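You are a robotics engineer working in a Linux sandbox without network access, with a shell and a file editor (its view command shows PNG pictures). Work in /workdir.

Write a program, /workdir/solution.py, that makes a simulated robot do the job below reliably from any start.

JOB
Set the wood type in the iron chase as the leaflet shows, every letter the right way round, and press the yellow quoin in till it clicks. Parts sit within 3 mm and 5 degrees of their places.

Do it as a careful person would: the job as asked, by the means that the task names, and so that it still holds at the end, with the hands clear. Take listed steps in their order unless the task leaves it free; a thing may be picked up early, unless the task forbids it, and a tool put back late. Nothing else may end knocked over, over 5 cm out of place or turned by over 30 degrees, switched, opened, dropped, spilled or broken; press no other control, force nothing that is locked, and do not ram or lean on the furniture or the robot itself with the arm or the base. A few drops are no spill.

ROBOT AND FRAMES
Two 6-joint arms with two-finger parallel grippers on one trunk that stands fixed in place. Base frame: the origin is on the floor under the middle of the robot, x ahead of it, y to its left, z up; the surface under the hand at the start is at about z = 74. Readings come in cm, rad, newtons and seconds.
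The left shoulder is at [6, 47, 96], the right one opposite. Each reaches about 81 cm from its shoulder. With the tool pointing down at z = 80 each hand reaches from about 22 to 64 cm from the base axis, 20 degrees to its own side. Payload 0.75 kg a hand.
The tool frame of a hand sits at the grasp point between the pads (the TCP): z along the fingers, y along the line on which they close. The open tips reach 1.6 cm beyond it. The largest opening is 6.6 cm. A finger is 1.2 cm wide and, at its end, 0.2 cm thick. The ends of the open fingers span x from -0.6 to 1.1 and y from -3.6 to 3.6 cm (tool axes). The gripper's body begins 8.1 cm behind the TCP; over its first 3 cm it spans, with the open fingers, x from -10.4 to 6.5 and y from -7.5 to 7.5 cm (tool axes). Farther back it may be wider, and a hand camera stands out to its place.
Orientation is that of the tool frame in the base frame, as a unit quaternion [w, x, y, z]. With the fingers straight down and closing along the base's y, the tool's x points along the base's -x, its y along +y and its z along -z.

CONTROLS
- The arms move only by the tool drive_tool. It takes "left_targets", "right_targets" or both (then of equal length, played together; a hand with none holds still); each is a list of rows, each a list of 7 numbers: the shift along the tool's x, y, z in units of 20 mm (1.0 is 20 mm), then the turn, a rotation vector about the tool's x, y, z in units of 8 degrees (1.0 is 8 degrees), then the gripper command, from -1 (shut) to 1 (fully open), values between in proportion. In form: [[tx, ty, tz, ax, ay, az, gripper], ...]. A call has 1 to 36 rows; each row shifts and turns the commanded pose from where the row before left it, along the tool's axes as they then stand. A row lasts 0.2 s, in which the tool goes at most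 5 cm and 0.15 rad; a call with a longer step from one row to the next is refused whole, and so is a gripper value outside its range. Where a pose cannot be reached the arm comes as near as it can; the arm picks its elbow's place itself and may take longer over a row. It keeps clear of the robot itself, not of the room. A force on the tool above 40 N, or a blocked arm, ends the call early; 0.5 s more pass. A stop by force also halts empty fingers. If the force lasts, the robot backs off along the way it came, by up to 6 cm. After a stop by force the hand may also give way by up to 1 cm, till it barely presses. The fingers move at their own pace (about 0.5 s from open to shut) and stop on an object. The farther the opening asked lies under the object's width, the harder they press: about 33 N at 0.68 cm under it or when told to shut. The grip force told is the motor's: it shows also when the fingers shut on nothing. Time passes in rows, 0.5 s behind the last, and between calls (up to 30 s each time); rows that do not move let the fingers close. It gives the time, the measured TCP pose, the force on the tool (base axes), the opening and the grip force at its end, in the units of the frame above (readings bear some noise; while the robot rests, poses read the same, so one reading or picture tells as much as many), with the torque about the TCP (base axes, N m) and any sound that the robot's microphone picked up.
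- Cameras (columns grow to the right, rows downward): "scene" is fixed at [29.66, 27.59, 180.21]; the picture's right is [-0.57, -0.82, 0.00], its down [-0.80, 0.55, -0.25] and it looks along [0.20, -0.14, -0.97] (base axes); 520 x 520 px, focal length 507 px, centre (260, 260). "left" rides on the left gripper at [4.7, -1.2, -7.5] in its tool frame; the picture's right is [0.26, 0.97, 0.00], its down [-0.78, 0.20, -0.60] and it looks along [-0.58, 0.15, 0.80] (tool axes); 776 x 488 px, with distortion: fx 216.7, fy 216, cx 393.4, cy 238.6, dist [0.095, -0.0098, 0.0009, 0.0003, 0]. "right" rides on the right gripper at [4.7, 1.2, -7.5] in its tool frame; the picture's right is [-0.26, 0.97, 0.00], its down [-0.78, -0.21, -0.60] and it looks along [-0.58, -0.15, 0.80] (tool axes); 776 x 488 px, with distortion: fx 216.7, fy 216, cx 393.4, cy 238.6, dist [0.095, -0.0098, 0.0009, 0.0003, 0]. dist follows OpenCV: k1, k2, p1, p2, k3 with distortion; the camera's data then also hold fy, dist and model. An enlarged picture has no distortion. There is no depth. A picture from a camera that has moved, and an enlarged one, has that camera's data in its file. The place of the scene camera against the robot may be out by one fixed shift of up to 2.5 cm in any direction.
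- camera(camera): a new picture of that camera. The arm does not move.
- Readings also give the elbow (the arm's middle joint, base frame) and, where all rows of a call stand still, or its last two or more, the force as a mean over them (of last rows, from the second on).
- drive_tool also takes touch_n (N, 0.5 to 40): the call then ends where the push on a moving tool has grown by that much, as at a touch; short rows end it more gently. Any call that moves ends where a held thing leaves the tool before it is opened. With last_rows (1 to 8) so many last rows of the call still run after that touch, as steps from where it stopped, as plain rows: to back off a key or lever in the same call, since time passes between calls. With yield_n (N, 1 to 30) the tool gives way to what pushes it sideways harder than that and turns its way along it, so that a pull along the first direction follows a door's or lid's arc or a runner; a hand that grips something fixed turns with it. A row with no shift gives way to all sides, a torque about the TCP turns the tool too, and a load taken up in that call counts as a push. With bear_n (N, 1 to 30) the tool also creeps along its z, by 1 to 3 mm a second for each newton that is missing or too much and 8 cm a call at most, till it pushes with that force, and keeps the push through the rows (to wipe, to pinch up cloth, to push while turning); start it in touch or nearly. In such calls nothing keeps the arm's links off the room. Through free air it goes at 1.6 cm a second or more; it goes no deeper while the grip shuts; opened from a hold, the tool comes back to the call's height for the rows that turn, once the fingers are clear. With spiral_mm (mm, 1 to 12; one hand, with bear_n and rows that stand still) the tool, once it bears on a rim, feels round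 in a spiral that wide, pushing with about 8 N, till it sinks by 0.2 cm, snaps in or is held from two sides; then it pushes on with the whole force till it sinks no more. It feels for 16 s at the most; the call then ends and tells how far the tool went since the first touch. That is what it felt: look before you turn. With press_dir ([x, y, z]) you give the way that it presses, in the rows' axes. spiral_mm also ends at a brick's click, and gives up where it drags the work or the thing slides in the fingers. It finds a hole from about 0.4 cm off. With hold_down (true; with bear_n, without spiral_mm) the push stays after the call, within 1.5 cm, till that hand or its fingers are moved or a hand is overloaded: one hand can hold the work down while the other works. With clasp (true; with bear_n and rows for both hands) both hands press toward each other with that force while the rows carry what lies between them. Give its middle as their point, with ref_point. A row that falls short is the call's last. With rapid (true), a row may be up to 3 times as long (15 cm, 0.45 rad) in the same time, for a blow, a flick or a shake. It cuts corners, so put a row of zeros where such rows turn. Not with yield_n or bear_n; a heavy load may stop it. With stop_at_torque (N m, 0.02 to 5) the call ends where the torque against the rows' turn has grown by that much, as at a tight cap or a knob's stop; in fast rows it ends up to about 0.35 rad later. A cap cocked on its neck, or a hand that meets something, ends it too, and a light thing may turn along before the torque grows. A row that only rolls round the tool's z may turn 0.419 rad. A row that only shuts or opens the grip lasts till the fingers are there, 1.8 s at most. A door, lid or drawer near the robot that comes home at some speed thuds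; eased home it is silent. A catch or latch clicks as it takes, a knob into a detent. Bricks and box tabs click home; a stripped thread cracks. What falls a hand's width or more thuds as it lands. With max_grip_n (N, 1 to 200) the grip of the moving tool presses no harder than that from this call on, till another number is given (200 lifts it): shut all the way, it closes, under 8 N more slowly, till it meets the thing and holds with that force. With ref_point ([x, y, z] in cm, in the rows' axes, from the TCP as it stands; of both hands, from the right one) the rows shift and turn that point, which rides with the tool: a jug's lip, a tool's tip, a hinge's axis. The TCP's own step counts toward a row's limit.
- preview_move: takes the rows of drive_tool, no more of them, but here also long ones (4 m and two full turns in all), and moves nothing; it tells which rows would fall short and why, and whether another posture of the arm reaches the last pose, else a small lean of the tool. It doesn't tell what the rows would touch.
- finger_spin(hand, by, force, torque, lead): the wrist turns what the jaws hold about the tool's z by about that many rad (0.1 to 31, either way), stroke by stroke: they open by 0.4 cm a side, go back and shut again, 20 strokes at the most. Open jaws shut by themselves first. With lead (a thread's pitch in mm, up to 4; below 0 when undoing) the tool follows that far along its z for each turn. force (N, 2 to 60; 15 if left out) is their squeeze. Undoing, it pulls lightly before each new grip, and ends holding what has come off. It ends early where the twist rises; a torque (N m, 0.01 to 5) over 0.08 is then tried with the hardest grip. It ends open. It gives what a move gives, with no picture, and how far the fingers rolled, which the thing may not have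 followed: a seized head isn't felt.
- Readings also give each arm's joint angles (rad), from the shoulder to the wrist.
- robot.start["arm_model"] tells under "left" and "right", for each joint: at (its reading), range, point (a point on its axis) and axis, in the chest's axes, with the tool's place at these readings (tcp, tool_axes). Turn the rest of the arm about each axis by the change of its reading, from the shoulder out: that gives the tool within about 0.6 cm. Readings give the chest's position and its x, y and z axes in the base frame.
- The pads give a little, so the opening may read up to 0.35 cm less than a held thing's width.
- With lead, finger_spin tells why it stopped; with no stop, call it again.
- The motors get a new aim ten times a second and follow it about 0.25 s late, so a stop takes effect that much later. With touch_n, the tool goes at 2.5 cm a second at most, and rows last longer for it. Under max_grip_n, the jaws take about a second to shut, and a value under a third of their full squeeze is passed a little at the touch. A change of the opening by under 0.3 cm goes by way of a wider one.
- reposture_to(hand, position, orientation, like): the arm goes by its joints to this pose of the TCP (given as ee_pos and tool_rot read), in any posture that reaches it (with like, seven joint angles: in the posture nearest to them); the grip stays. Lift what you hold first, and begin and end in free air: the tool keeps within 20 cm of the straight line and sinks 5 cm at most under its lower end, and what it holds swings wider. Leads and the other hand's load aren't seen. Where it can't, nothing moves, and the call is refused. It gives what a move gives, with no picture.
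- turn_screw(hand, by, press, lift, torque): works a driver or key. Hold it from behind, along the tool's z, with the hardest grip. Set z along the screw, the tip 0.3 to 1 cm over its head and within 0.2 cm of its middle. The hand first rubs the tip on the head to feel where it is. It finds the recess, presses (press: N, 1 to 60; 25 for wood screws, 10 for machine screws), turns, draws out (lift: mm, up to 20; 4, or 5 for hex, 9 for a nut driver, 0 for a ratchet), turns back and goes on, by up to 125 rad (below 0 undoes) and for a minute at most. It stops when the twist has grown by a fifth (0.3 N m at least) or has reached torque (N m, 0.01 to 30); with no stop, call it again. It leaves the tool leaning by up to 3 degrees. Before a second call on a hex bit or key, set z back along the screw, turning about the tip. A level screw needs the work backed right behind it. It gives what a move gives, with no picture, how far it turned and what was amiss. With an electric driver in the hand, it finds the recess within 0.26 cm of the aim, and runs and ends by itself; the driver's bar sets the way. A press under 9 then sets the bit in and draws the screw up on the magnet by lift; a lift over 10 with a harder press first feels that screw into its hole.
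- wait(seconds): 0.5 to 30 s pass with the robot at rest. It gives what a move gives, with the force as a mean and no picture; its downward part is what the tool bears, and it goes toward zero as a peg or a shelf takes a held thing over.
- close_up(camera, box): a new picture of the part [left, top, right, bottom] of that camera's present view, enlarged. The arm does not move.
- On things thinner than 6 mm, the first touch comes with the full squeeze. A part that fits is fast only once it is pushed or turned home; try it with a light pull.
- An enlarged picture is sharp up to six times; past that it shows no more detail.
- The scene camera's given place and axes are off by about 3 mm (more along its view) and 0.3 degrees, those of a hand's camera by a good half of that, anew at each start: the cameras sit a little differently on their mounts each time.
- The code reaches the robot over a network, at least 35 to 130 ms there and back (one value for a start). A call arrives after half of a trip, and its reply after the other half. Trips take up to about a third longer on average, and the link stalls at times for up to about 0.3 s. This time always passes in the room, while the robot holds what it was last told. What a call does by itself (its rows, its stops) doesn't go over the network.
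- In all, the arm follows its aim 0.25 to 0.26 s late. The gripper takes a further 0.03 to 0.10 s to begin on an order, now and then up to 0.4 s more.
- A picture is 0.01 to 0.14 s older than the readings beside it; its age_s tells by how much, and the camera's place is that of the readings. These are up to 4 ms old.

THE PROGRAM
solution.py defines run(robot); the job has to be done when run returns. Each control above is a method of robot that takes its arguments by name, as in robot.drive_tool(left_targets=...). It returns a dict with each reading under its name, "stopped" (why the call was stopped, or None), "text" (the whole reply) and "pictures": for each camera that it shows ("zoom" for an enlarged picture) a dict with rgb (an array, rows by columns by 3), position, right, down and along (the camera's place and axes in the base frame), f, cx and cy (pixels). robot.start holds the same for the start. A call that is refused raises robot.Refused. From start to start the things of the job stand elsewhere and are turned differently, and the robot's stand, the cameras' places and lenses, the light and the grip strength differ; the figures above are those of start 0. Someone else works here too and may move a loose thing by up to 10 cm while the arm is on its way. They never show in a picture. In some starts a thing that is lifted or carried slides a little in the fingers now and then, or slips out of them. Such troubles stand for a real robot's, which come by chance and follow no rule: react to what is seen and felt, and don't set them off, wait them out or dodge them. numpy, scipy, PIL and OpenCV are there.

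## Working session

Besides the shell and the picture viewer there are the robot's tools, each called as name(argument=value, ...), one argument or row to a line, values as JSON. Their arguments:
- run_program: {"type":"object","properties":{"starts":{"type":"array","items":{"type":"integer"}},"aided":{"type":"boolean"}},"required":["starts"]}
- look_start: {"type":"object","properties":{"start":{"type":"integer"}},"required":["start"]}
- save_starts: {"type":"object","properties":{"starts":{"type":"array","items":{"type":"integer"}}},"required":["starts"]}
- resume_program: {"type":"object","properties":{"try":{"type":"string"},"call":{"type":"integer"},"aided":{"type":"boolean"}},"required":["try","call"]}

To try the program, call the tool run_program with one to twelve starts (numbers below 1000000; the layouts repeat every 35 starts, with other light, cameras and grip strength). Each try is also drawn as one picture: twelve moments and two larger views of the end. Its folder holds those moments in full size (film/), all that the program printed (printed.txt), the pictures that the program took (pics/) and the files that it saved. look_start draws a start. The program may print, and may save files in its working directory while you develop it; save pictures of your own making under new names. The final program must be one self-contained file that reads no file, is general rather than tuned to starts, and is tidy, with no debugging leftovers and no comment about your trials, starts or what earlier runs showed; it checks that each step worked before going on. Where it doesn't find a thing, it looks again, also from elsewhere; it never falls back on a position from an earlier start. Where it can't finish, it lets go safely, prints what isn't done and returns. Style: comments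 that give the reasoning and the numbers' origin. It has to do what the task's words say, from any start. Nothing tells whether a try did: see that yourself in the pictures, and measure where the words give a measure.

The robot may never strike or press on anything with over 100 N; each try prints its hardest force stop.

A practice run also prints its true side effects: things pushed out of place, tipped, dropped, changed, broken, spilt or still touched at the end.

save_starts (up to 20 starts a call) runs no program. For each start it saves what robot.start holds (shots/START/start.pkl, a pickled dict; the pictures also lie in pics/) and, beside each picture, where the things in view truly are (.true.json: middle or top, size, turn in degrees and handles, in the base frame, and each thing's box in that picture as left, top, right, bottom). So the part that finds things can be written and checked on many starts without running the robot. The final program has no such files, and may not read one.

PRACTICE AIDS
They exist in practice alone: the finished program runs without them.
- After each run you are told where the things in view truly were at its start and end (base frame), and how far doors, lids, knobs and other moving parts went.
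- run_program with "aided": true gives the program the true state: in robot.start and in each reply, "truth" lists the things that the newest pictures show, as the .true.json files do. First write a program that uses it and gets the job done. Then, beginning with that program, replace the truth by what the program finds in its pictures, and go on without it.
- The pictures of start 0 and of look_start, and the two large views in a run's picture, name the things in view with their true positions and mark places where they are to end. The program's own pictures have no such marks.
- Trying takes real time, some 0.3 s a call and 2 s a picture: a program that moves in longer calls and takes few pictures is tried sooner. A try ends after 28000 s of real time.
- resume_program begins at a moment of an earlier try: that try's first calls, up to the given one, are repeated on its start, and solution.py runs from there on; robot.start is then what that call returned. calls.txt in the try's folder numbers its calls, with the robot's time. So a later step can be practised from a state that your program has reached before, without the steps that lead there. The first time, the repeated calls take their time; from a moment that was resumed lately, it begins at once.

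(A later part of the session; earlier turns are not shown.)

View /tmp/a.png

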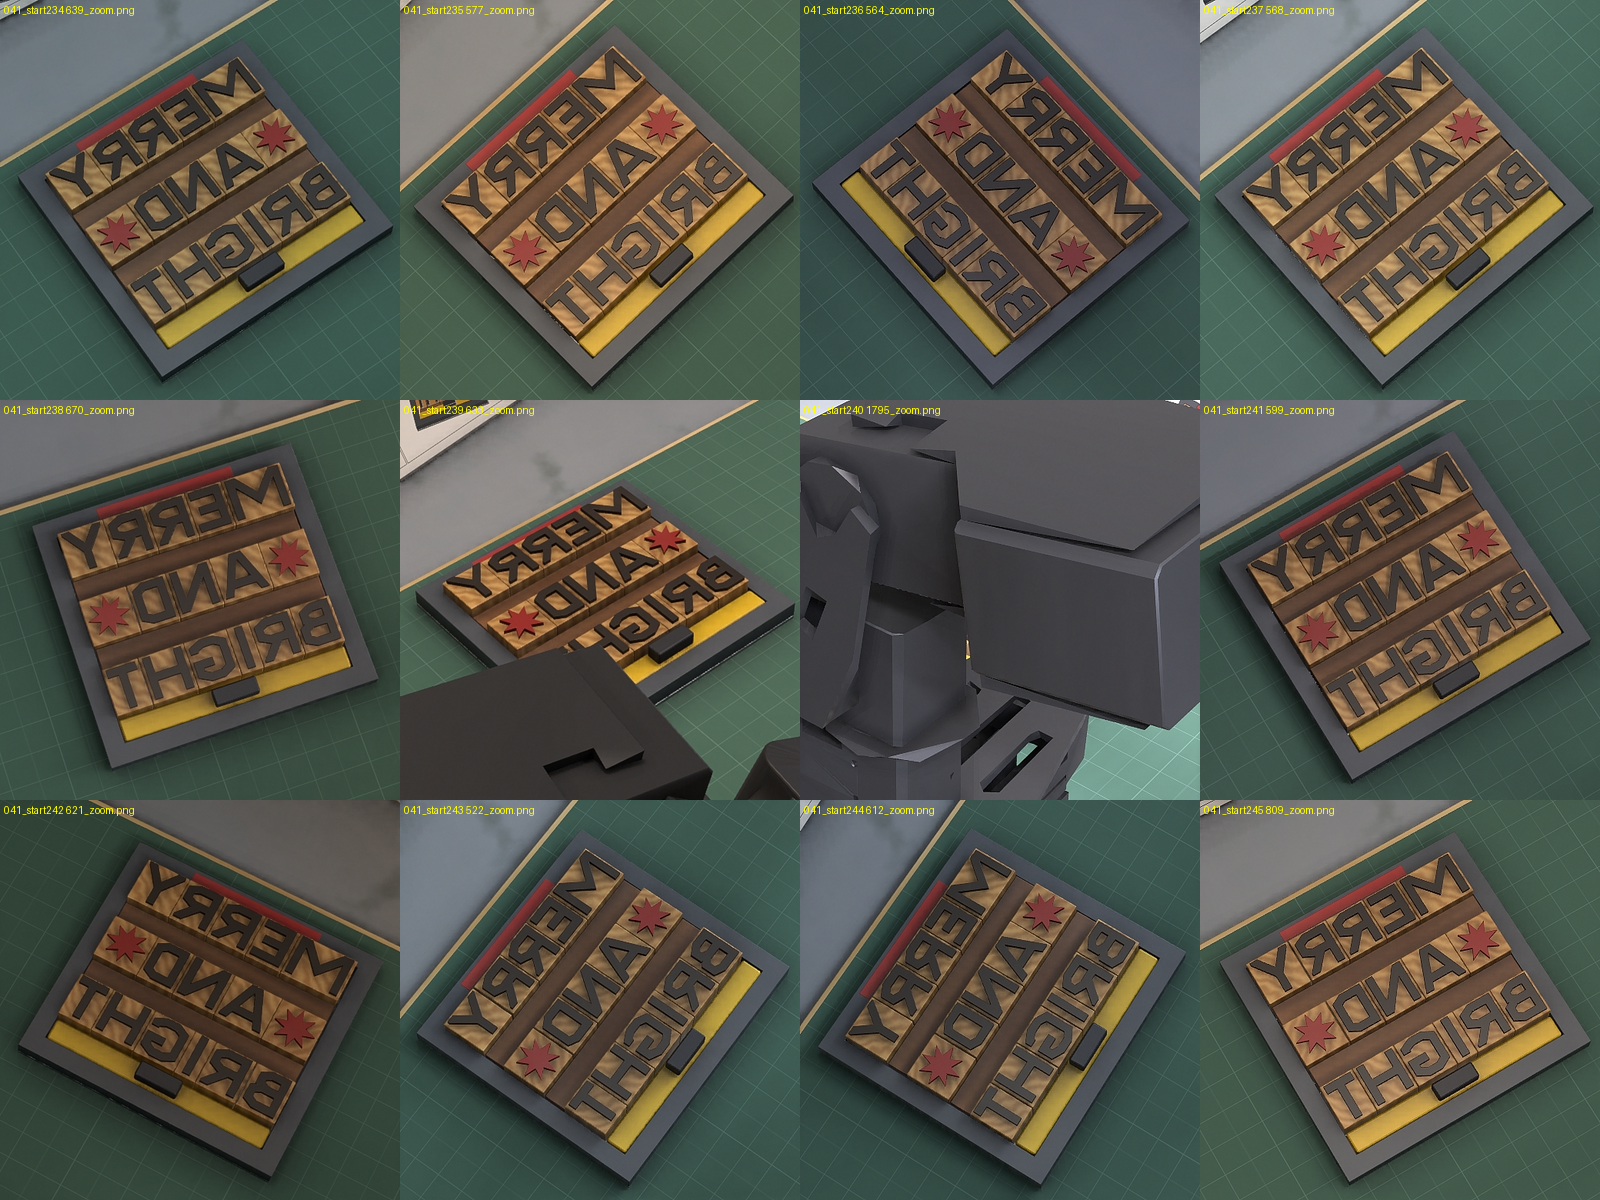

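View /workdir/runs/041_start240/film.png

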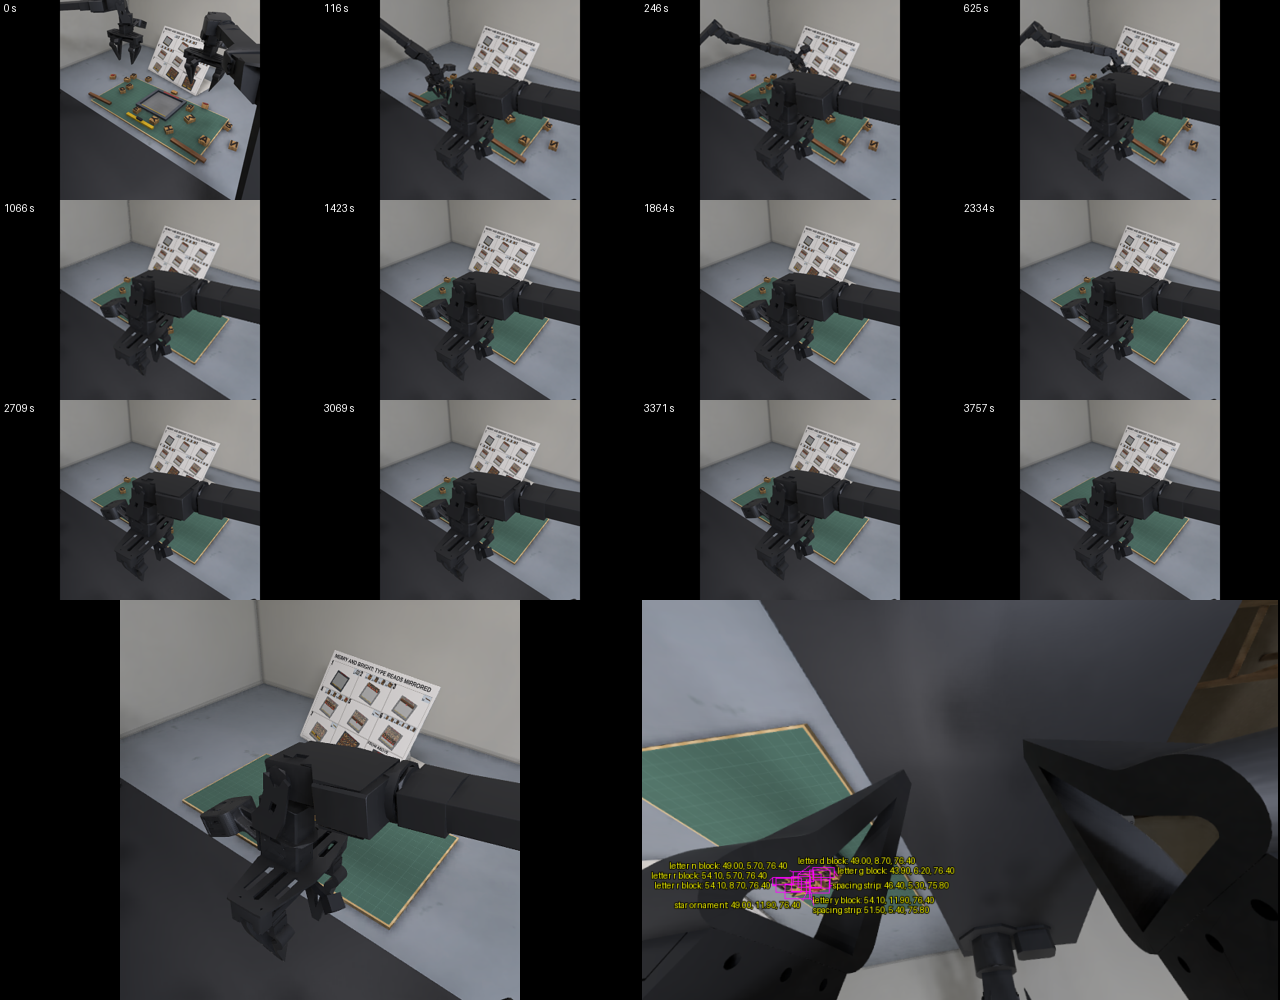

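View /workdir/runs/041_start238/film.png

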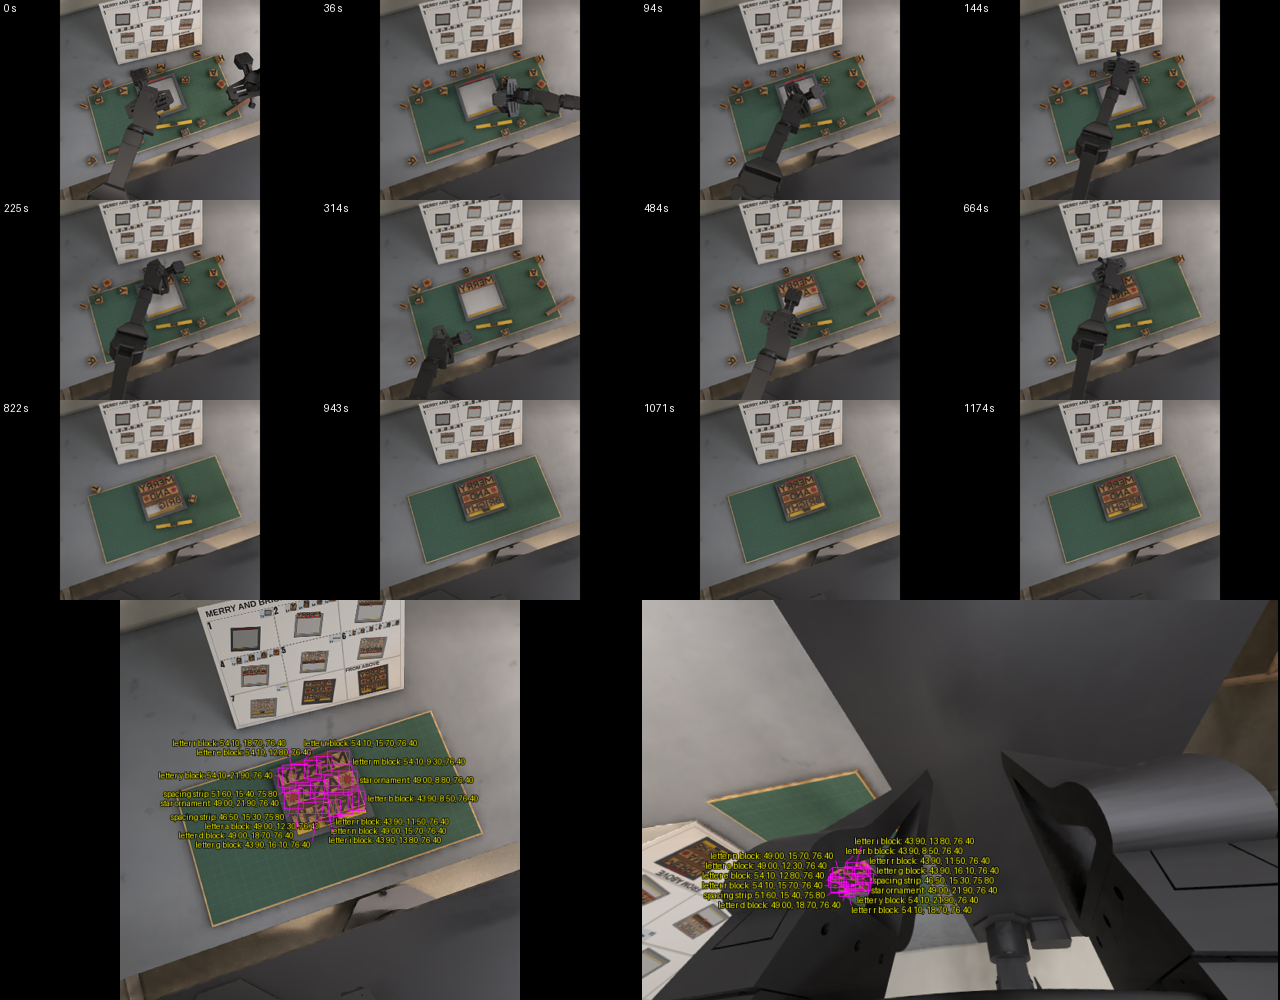

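```bash
cd /workdir; wc -l src/*; cat dev/wrapper.py; cat dev/x6.py 2>/dev/null | head -120; cat dev/ed.py
```

```text
    93 src/a_geometry.py
   268 src/b_things.py
   309 src/c_vision.py
   290 src/d_search.py
    51 src/e_kinematics.py
   289 src/f_arm.py
   345 src/g_scene.py
   310 src/h_planner.py
   520 src/i_job.py
  2475 total
import sys; sys.path.insert(0,'/workdir/dev')
import os; os.environ['OMP_NUM_THREADS']='1'
import importlib
def run(robot): importlib.import_module(open('/workdir/dev/which').read().strip()).run(robot)
from hooks import *
import x2
def before_avoid(R,spots): R._n=0 if R.to_come is None else np.isfinite(R.to_come).sum()
def after_avoid(r,R,spots):
    if len(spots): log('  AVOID',[tuple(np.round(s[:2],1).tolist()) for s in spots],R._n,'->',0 if R.to_come is None else np.isfinite(R.to_come).sum())
wrap(Route,'avoid',after_avoid,before_avoid)
wrap(Scene,'detect',lambda r,S,v,c,hand=():hand and log('  detect missing',[k.name for k in S.missing()],'doubt',[ps(p) for p in S.doubtful()],'leads',len(S.leads)))
run=x2.run
def sub(f,a,b):
    import glob
    f=glob.glob('/workdir/src/%s_*.py'%f)[0] if len(f)==1 else f
    s=open(f).read(); assert s.count(a)==1,(f,a,s.count(a)); open(f,'w').write(s.replace(a,b))
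def cut(f,a,b,new):
    """replaces from the start of a up to (not including) b"""
    import glob
    f=glob.glob('/workdir/src/%s_*.py'%f)[0] if len(f)==1 else f
    s=open(f).read(); assert s.count(a)==1,(f,a,s.count(a)); i=s.index(a); j=s.index(b,i+1) if b else len(s); open(f,'w').write(s[:i]+new+s[j:])
```

```bash
cd /workdir; sed -n 1,420p dev/sol.py
```

```text
"""Sets the wood type in the iron chase and locks it with the quoin.

The leaflet's order is: the first row against the wall with the red bar, a strip, the second
row, a strip, the third row, and the quoin, which is pressed in till it clicks.

The parts have 2 mm to spare in the chase, while the fingertips may lie a centimetre from where
they are read. So everything is measured against the bench itself: a model of the mat, the chase
and the parts is drawn into each picture and fitted to it. The scene camera tells roughly what
lies where. A hand's camera checks each grasp, each load and each part that has been set, and
every one of its pictures also refines that arm's calibration. The rest is left to touch: a part
comes down clear of its neighbours and is then laid against them.

Lengths are in cm, angles in rad unless multiplied by DEG, and forces in N.
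"""
import itertools

import cv2
import numpy as np
from scipy.spatial.transform import Rotation

# ======================================================================================
# Geometry. Poses are 4 x 4 matrices; most helpers also take stacks of them.
# ======================================================================================

EX, EY, EZ = np.eye(3)
DEG = np.pi / 180
SIGNS = np.array(list(itertools.product((-1, 1), repeat=3)))


def rot(vector):
    vector = np.array(vector, float)
    return Rotation.from_rotvec(vector.reshape(-1, 3)).as_matrix().reshape(vector.shape + (3,))


def rotvec(R):
    return Rotation.from_matrix(R.reshape(-1, 3, 3)).as_rotvec().reshape(R.shape[:-1])


def length(v):
    return np.linalg.norm(v, axis=-1)


def unit(v):
    return v / np.maximum(length(v), 1e-9)[..., None]


def pose(p=(0, 0, 0), R=np.eye(3)):
    T = np.zeros(np.broadcast_shapes(np.shape(p)[:-1], R.shape[:-2]) + (4, 4))
    T[..., :3, :3], T[..., :3, 3], T[..., 3, 3] = R, p, 1
    return T


def inv(T):
    R = T[..., :3, :3].swapaxes(-1, -2)
    return pose(-(R @ T[..., :3, 3:])[..., 0], R)


def apply(T, points):
    points = np.asarray(points)
    if T.ndim == 2:
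        return points @ T[:3, :3].T + T[:3, 3]
    return points @ T[..., :3, :3].swapaxes(-1, -2) + T[..., None, :3, 3]


def shifted(T, shift):
    return pose(T[..., :3, 3] + shift, T[..., :3, :3])


def turned(T, turn, about):
    return pose(about, rot(turn)) @ shifted(T, -np.asarray(about, float))


def moved(T, step):
    """T after a shift step[:3] and a turn step[3:] about its own origin, in world axes."""
    return pose(T[:3, 3] + step[:3], rot(step[3:]) @ T[:3, :3])


def offset(T, T0):
    """The step that takes T0 to T."""
    return np.r_[T[:3, 3] - T0[:3, 3], rotvec(T[:3, :3] @ T0[:3, :3].T)]


def turn_between(a, b):
    """The rotation vector that takes the direction a to b."""
    axis = np.cross(a, b)
    return unit(axis) * np.arctan2(length(axis), np.dot(a, b))


def box_distance(points, half):
    """Signed distance of points from a box about the origin."""
    d = np.abs(points) - half
    return length(np.maximum(d, 0)) + np.minimum(d.max(-1), 0)


# ======================================================================================
# The things of the job. The world frame has its origin on the mat where the middle of the
# chase lies at first, x toward the red bar and z up. Sizes (cm) were measured in pictures.
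# ======================================================================================

UNKNOWN, TABLE, MAT, RIM, IRON, IRON_SIDE, BED, RED, YELLOW, WOOD, INK, BROWN, HAND = range(13)
PALETTE = np.array([
    (100, 100, 100), (115, 115, 115), (62, 95, 72), (195, 155, 105), (88, 88, 90), (35, 35, 36),
    (165, 165, 165), (165, 60, 60), (210, 170, 65), (175, 125, 72), (66, 62, 60), (125, 84, 60),
    (30, 30, 30)])

MAT_HEIGHT = 74.9                       # above the floor: the table and a board of 0.9
TABLE_Z, BED_Z, WALL_Z = -0.9, 0.3, 1.5
BOARD = (-20.5, 11.5, -32.0, 32.0)      # x from, x to, y from, y to
INNER_X, INNER_Y, WALL = 7.7, 8.3, 1.38  # half sizes of the chase's opening; its wall's width
BLOCK_DEPTH, BLOCK_HEIGHT, RELIEF = 3.4, 2.3, 0.3
STRIP = (1.7, 16.4, 1.15)
QUOIN, KNOB = (1.6, 16.4, 1.1), (1.1, 3.2, 1.1)
BEVEL = 0.02                            # rounded edges make a block look this much smaller
QUOIN_X = -6.85                         # the middle of the yellow band

# The leaflet's rows as the robot sees them, from the far wall on and from left to right.
ROWS = ("YRREM", "*DNA*", "THGIRB")

# For each block: its width, then the outline of its (mirrored) letter and of the holes in
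# it, as pairs of right and up in 0.1 mm.
LETTERS = {
    "A": (3.6, "-158 -149 -99 -149 -79 -96 79 -96 99 -149 158 -149 43 149 -43 149", "-56 -41 0 104 56 -41"),
    "B": (2.9, "123 -149 123 149 -17 149 -93 110 -93 15 -120 -6 -120 -110 -46 -149",
          "66 39 -5 39 -36 63 -10 93 66 93", "66 -92 -29 -92 -64 -76 -64 -46 -38 -18 66 -18"),
    "D": (2.8, "117 -149 117 149 -39 149 -117 108 -117 -108 -39 -149",
          "61 -93 -33 -93 -61 -69 -61 69 -33 93 61 93"),
    "E": (2.7, "113 -149 113 149 -111 149 -111 93 56 93 56 28 -75 28 -75 -28 56 -28 56 -93 -111 -93 -111 -149"),
    "G": (3.1, "-131 66 -78 66 -32 93 31 93 76 66 76 -62 30 -92 -25 -92 -71 -71 -71 -47 3 -47 3 10 -131 10 "
               "-131 -103 -43 -149 43 -149 131 -100 131 100 43 149 -43 149 -131 108"),
    "H": (3.25, "-139 -149 -84 -149 -84 -29 84 -29 84 -149 139 -149 139 149 84 149 84 29 -84 29 -84 149 -139 149"),
    "I": (1.6, "-28 -149 28 -149 28 149 -28 149"),
    "M": (4.4, "-198 -149 -141 -149 -141 78 0 -82 141 78 141 -149 198 -149 198 149 122 149 0 5 -122 149 -198 149"),
    "N": (3.2, "-139 -149 -75 -149 81 55 81 -149 139 -149 139 149 75 149 -81 -55 -81 149 -139 149"),
    "R": (3.0, "127 -149 127 149 -48 149 -125 109 -123 5 -45 -33 -136 -149 -69 -149 31 -33 72 -33 72 -149",
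          "72 24 -35 24 -71 42 -71 74 -38 93 72 93"),
    "T": (2.55, "-27 -149 27 -149 27 92 105 92 105 149 -105 149 -105 92 -27 92"),
    "Y": (3.3, "-28 -149 28 -149 28 -17 146 149 84 149 0 29 -84 149 -146 149 -28 -17"),
    "*": (3.4, "149 0 66 27 105 105 27 66 0 149 -27 66 -105 105 -66 27 -149 0 -66 -27 -105 -105 -27 -66 "
               "0 -149 27 -66 105 -105 66 -27"),
}
# How many turns about the vertical leave a part looking the same.
FOLD = {"H": 2, "I": 2, "N": 2, "*": 4, "strip": 2, "quoin": 2}


def rect(x0, x1, y0, y1):
    return [(x0, y0), (x1, y0), (x1, y1), (x0, y1)]


def centred(size):
    return rect(-size[0] / 2, size[0] / 2, -size[1] / 2, size[1] / 2)


def level(loops, z, colour):
    """One level face. An outline runs counter-clockwise and a hole clockwise."""
    return [([[(x, y, z) for x, y in loop] for loop in loops], colour)]


def prism(loops, z0, z1, colour, side=None):
    faces = level(loops, z1, colour) + level([loop[::-1] for loop in loops], z0, colour)
    for loop in loops:
        for a, b in zip(loop, loop[1:] + loop[:1]):
            faces.append(([[(*a, z0), (*b, z0), (*b, z1), (*a, z1)]], side or colour))
    return faces


class Shape:
    """Coloured flat faces, with points along their edges for finding them in a picture."""

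    def __init__(self, faces, spacing=0.2):
        self.loops = [[np.array(loop, float) for loop in loops] for loops, _ in faces]
        self.colours = np.array([colour for _, colour in faces])
        outlines = [loops[0] for loops in self.loops]
        self.normals = unit(np.array([np.cross(v, np.roll(v, -1, 0)).sum(0) for v in outlines]))
        self.anchors = np.array([v[0] for v in outlines])
        low, high = np.vstack(outlines).min(0), np.vstack(outlines).max(0)
        self.corners = (low + high + SIGNS * (high - low)) / 2
        edges = []
        for face, loops in enumerate(self.loops):
            for loop in loops:
                for a, b in zip(loop, np.roll(loop, -1, 0)):
                    n = max(1, round(length(b - a) / spacing))
                    edges += [(*(a + (b - a) * (k + 0.5) / n), *unit(b - a), face) for k in range(n)]
        edges = np.array(edges)
        self.points, self.directions = edges[:, :3], edges[:, 3:6]
        self.faces = edges[:, 6].astype(int)


class Body:
    def __init__(self, shape, T):
        self.shape, self.T = shape, T


class Kind:
    """One sort of part. Its frame is in the middle of its box, with the axes of the world
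    when it lies at its place. boxes holds the middle and half size of each solid piece."""

    def __init__(self, name):
        self.name, self.fold = name, FOLD.get(name, 1)
        self.long = name not in LETTERS
        self.marks = []
        if self.long:
            size, self.colour = (STRIP, BROWN) if name == "strip" else (QUOIN, YELLOW)
        else:
            width, *outlines = LETTERS[name]
            size, self.colour = (BLOCK_DEPTH, width, BLOCK_HEIGHT - RELIEF), WOOD
            pairs = [np.array(text.split(), float).reshape(-1, 2) / 100 for text in outlines]
            self.marks, rise = [[(up, -right) for right, up in loop] for loop in pairs], RELIEF
        if name == "quoin":
            self.marks, rise = [centred(KNOB)], KNOB[2]
        self.half = np.array(size) / 2
        top = self.half[2]
        faces = prism([centred(2 * (self.half - BEVEL * (not self.long)))], -top, top, self.colour)
        self.boxes = [(np.zeros(3), self.half)]
        if self.marks:
            faces += prism(self.marks, top, top + rise, RED if name == "*" else INK)
            self.boxes.append((EZ * (top + rise / 2), np.r_[np.abs(self.marks[0]).max(0), rise / 2]))
        self.shape = Shape(faces)
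        self.corners = np.vstack([middle + SIGNS * half for middle, half in self.boxes])
        # A bare strip is also the same upside down.
        self.likes = [rot(EZ * 2 * np.pi * k / self.fold) for k in range(self.fold)]
        if name == "strip":
            self.likes += [R @ rot(EY * np.pi) for R in self.likes]

    def bottom(self, T):
        return apply(T, self.corners)[..., 2].min(-1)

    def top(self, T):
        return apply(T, self.corners)[..., 2].max(-1)


KINDS = {name: Kind(name) for name in (*LETTERS, "strip", "quoin")}
BLOCKS = [KINDS[name] for name in LETTERS]


class Place:
    """Where a part belongs. step is the leaflet's order of rows, strips and quoin."""

    def __init__(self, name, x, y, step):
        self.kind, self.step = KINDS[name], step
        self.in_chase = pose((x, y, BED_Z + self.kind.half[2]))

    @property
    def T(self):
        return CHASE.T @ self.in_chase


def lay_out_places():
    places, x = [], INNER_X
    for number, row in enumerate(ROWS):
        if number:
            places.append(Place("strip", x - STRIP[0] / 2, 0, 2 * number - 1))
            x -= STRIP[0]
        y = STRIP[1] / 2
        for letter in row:
            width = LETTERS[letter][0]
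            places.append(Place(letter, x - BLOCK_DEPTH / 2, y - width / 2, 2 * number))
            y -= width
        x -= BLOCK_DEPTH
    return places + [Place("quoin", QUOIN_X, 0, 5)]


OPENING, CHASE_OUTLINE = centred((2 * INNER_X, 2 * INNER_Y)), centred((2 * (INNER_X + WALL), 2 * (INNER_Y + WALL)))

# The table and the mat on its board stay where they are. The chase lies loose on the mat.
BENCH = Body(Shape(level([rect(-60, 60, -90, 90)], TABLE_Z, TABLE)
                   + prism([rect(*BOARD)], TABLE_Z, -0.02, RIM)
                   + level([rect(*np.add(BOARD, (0.38, -0.38, 0.36, -0.36)))], 0, MAT), spacing=0.4), pose())
CHASE = Body(Shape(prism([CHASE_OUTLINE, OPENING[::-1]], 0, WALL_Z - 0.03, IRON, IRON_SIDE)
                   + level([OPENING], BED_Z, BED)
                   + level([rect(8.0, 8.8, -5.0, 5.0)], WALL_Z - 0.02, RED)
                   + level([rect(-7.44, -6.26, -7.87, 7.87)], BED_Z + 0.02, YELLOW), spacing=0.3), pose())

# A finger in the tool's frame, with the inner side of its tip at y = 0. Each cross-section
# holds z, x from, x to, inner y and outer y.
FINGER = ((1.68, -0.1, 0.94, 0.0, 0.15), (-3.15, -1.78, 1.94, 0.46, 2.17), (-4.6, -2.6, 2.6, 0.47, 2.45),
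          (-5.4, -2.8, 2.85, 0.48, 2.5), (-8.1, -2.1, 2.1, 0.5, 2.55))
TIP, TIP_HALF = np.array([0.42, 0, 1.68]), 0.52      # between the fingers' ends; half their width


def finger_rings(side):
    return np.array([[(x, side * y, z) for x, y in rect(*extent)[::side]] for z, *extent in FINGER])


def build_finger(side):
    rings = finger_rings(side)
    faces = [[rings[0]]]
    for u, v in zip(rings, rings[1:]):
        faces += [[[u[i], u[i - 1], v[i - 1], v[i]]] for i in range(4)]
    shape = Shape([(loops, HAND) for loops in faces], spacing=0.07)
    # Only the ends are known well enough to be sought in a picture.
    end = shape.points[:, 2] > -1.2
    shape.points, shape.directions, shape.faces = shape.points[end], shape.directions[end], shape.faces[end]
    return shape


FINGER_SHAPES = {side: build_finger(side) for side in (1, -1)}


def fingers(tool, gap):
    return [Body(shape, tool @ pose(EY * side * gap / 2)) for side, shape in FINGER_SHAPES.items()]


def hand_outline():
    """Points on the fingers' edges and on the rail, camera and bracket behind them, and for each
    point which way it goes as the fingers open."""
    points, sides = [], []
    for z in TIP[2] - np.array([0, 0.35, 0.7, 1.1, 1.6, 2.2, 3.0, 3.9, 4.8, 6.3, 7.1, 8.4]):
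        x0, x1, inner, outer = (np.interp(-z, -np.array(FINGER)[:, 0], column) for column in np.array(FINGER).T[1:])
        for side in (1, -1):
            points += [(x, side * y, z) for x, y in rect(x0, x1, inner, outer) + [((x0 + x1) / 2, outer)]]
            sides += [side] * 5
    points += [(x, y, -8.1) for x in (-1.9, 1.9) for y in np.linspace(-7.5, 7.5, 9)]
    points += [(x, y, z) for x, z in ((4.7, -7.2), (6.5, -8.2), (6.5, -9.6), (-6.0, -9.4), (-8.1, -9.5),
                                      (-10.2, -9.75), (-11.4, -12.4)) for y in (-2.5, 0, 2.5)]
    return np.array(points), np.outer(sides + [0] * (len(points) - len(sides)), EY / 2)


HAND_OUTLINE = hand_outline()


def hand_points(gap):
    return HAND_OUTLINE[0] + np.multiply.outer(gap, HAND_OUTLINE[1])


class Leaflet:
    """The leaflet stands on the table and leans back. T is the middle of its lower edge."""
    WIDTH, SLOPE = 42.0, 0.4

    def __init__(self, T):
        self.T = T

    def depth(self, points):
        """How far points lie behind its face; beside it, less the farther off they are."""
        x, y, z = np.moveaxis(apply(inv(self.T), points), -1, 0)
        return x - self.SLOPE * z - 3 * np.maximum(np.abs(y) - self.WIDTH / 2 - 1.0, 0)


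def grid_points():
    """Points on the mat's printed lines, between the crossings, and the lines' directions."""
    cells = [(i, j) for i in range(-10, 5) for j in range(-15, 16)]
    points = np.array([(i + 0.5, j, 0) for i, j in cells] + [(i + 1, j - 0.5, 0) for i, j in cells])
    return points * 2.003 + 0.515 * EY, np.repeat([EX, EY], len(cells), 0)


PLACES, GRID = lay_out_places(), grid_points()


def beyond_opening(points):
    """How far points lie outside the chase's opening, seen from above."""
    local = (np.asarray(points)[..., :2] - CHASE.T[:2, 3]) @ CHASE.T[:2, :2]
    return (np.abs(local) - (INNER_X, INNER_Y)).max(-1)


def ground(x, y, margin=0.0):
    """The height of the bare bench and chase; raised areas count as wider by margin."""
    beyond = beyond_opening((x, y))
    if beyond < WALL + margin:
        return BED_Z if beyond < -margin else WALL_Z
    on_board = BOARD[0] - margin < x < BOARD[1] + margin and abs(y) < BOARD[3] + margin
    return 0.0 if on_board else TABLE_Z


# ======================================================================================
# Vision. The known shapes are drawn as a camera should see them, the drawn edges are
# sought in the real picture, and the poses are changed till the two agree.
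# ======================================================================================

def chroma(rgb):
    """Red against green, green against blue, and a little brightness, all as logarithms:
    shade and a colour cast then add the same amount to both sides of an edge."""
    logs = np.log(np.asarray(rgb, np.float32) + 10)
    return logs @ np.array([[1, 0, 0], [-1, 1, 0.2], [0, -1, 0]], np.float32)


HUES = chroma(PALETTE)


class View:
    """A picture without distortion, and the pose T of its camera."""

    def __init__(self, rgb, f, centre, T):
        self.rgb, self.f, self.centre, self.T = rgb.astype(np.float32), f, np.array(centre), T
        self.height, self.width = rgb.shape[:2]
        self.hue = chroma(cv2.GaussianBlur(self.rgb, (0, 0), 0.7))

    @classmethod
    def of(cls, picture):
        U, _, V = np.linalg.svd(np.stack([picture[k] for k in ("right", "down", "along")], 1))
        centre = (picture["cx"] - 0.5, picture["cy"] - 0.5)
        return cls(picture["rgb"], picture["f"], centre, pose(picture["position"], U @ V))

    def pixels(self, points):
        local = apply(inv(self.T), points)
        return self.f * local[..., :2] / np.maximum(local[..., 2:], 1e-3) + self.centre

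    def shows(self, points, margin=3):
        uv = self.pixels(points)
        return (uv > margin).all(-1) & (uv < (self.width - 1 - margin, self.height - 1 - margin)).all(-1)

    def scale(self, point):
        """Pixels for each cm at a point."""
        return self.f / max(apply(inv(self.T), point)[2], 1.0)

    def window(self, point, scale, size):
        """A square picture, size cm wide, as if the camera looked straight at a point."""
        local = apply(inv(self.T), point)
        R, f, n = rot(turn_between(EZ, local)), scale * length(local), round(size * scale)
        rays = np.dstack([*np.meshgrid(*[(np.arange(n) - (n - 1) / 2) / f] * 2), np.ones((n, n))]) @ R.T
        rgb = cv2.GaussianBlur(self.rgb, (0, 0), max(0.35 * self.scale(point) / scale, 0.1))
        rgb = sample(rgb, self.f * rays[..., :2] / np.maximum(rays[..., 2:], 1e-3) + self.centre)
        return View(rgb, f, [(n - 1) / 2] * 2, self.T @ pose(R=R))

    def ground_map(self, image, z, step):
        """An image of this view, laid flat on the height z: rows go with x, columns with y."""
        xs, ys = np.arange(AREA[0], AREA[1], step), np.arange(AREA[2], AREA[3], step)
        points = np.dstack([*np.meshgrid(xs, ys, indexing="ij"), np.full((len(xs), len(ys)), z)])
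        return np.where(self.shows(points, 0), sample(image, self.pixels(points)), 0), points


def sample(image, uv):
```

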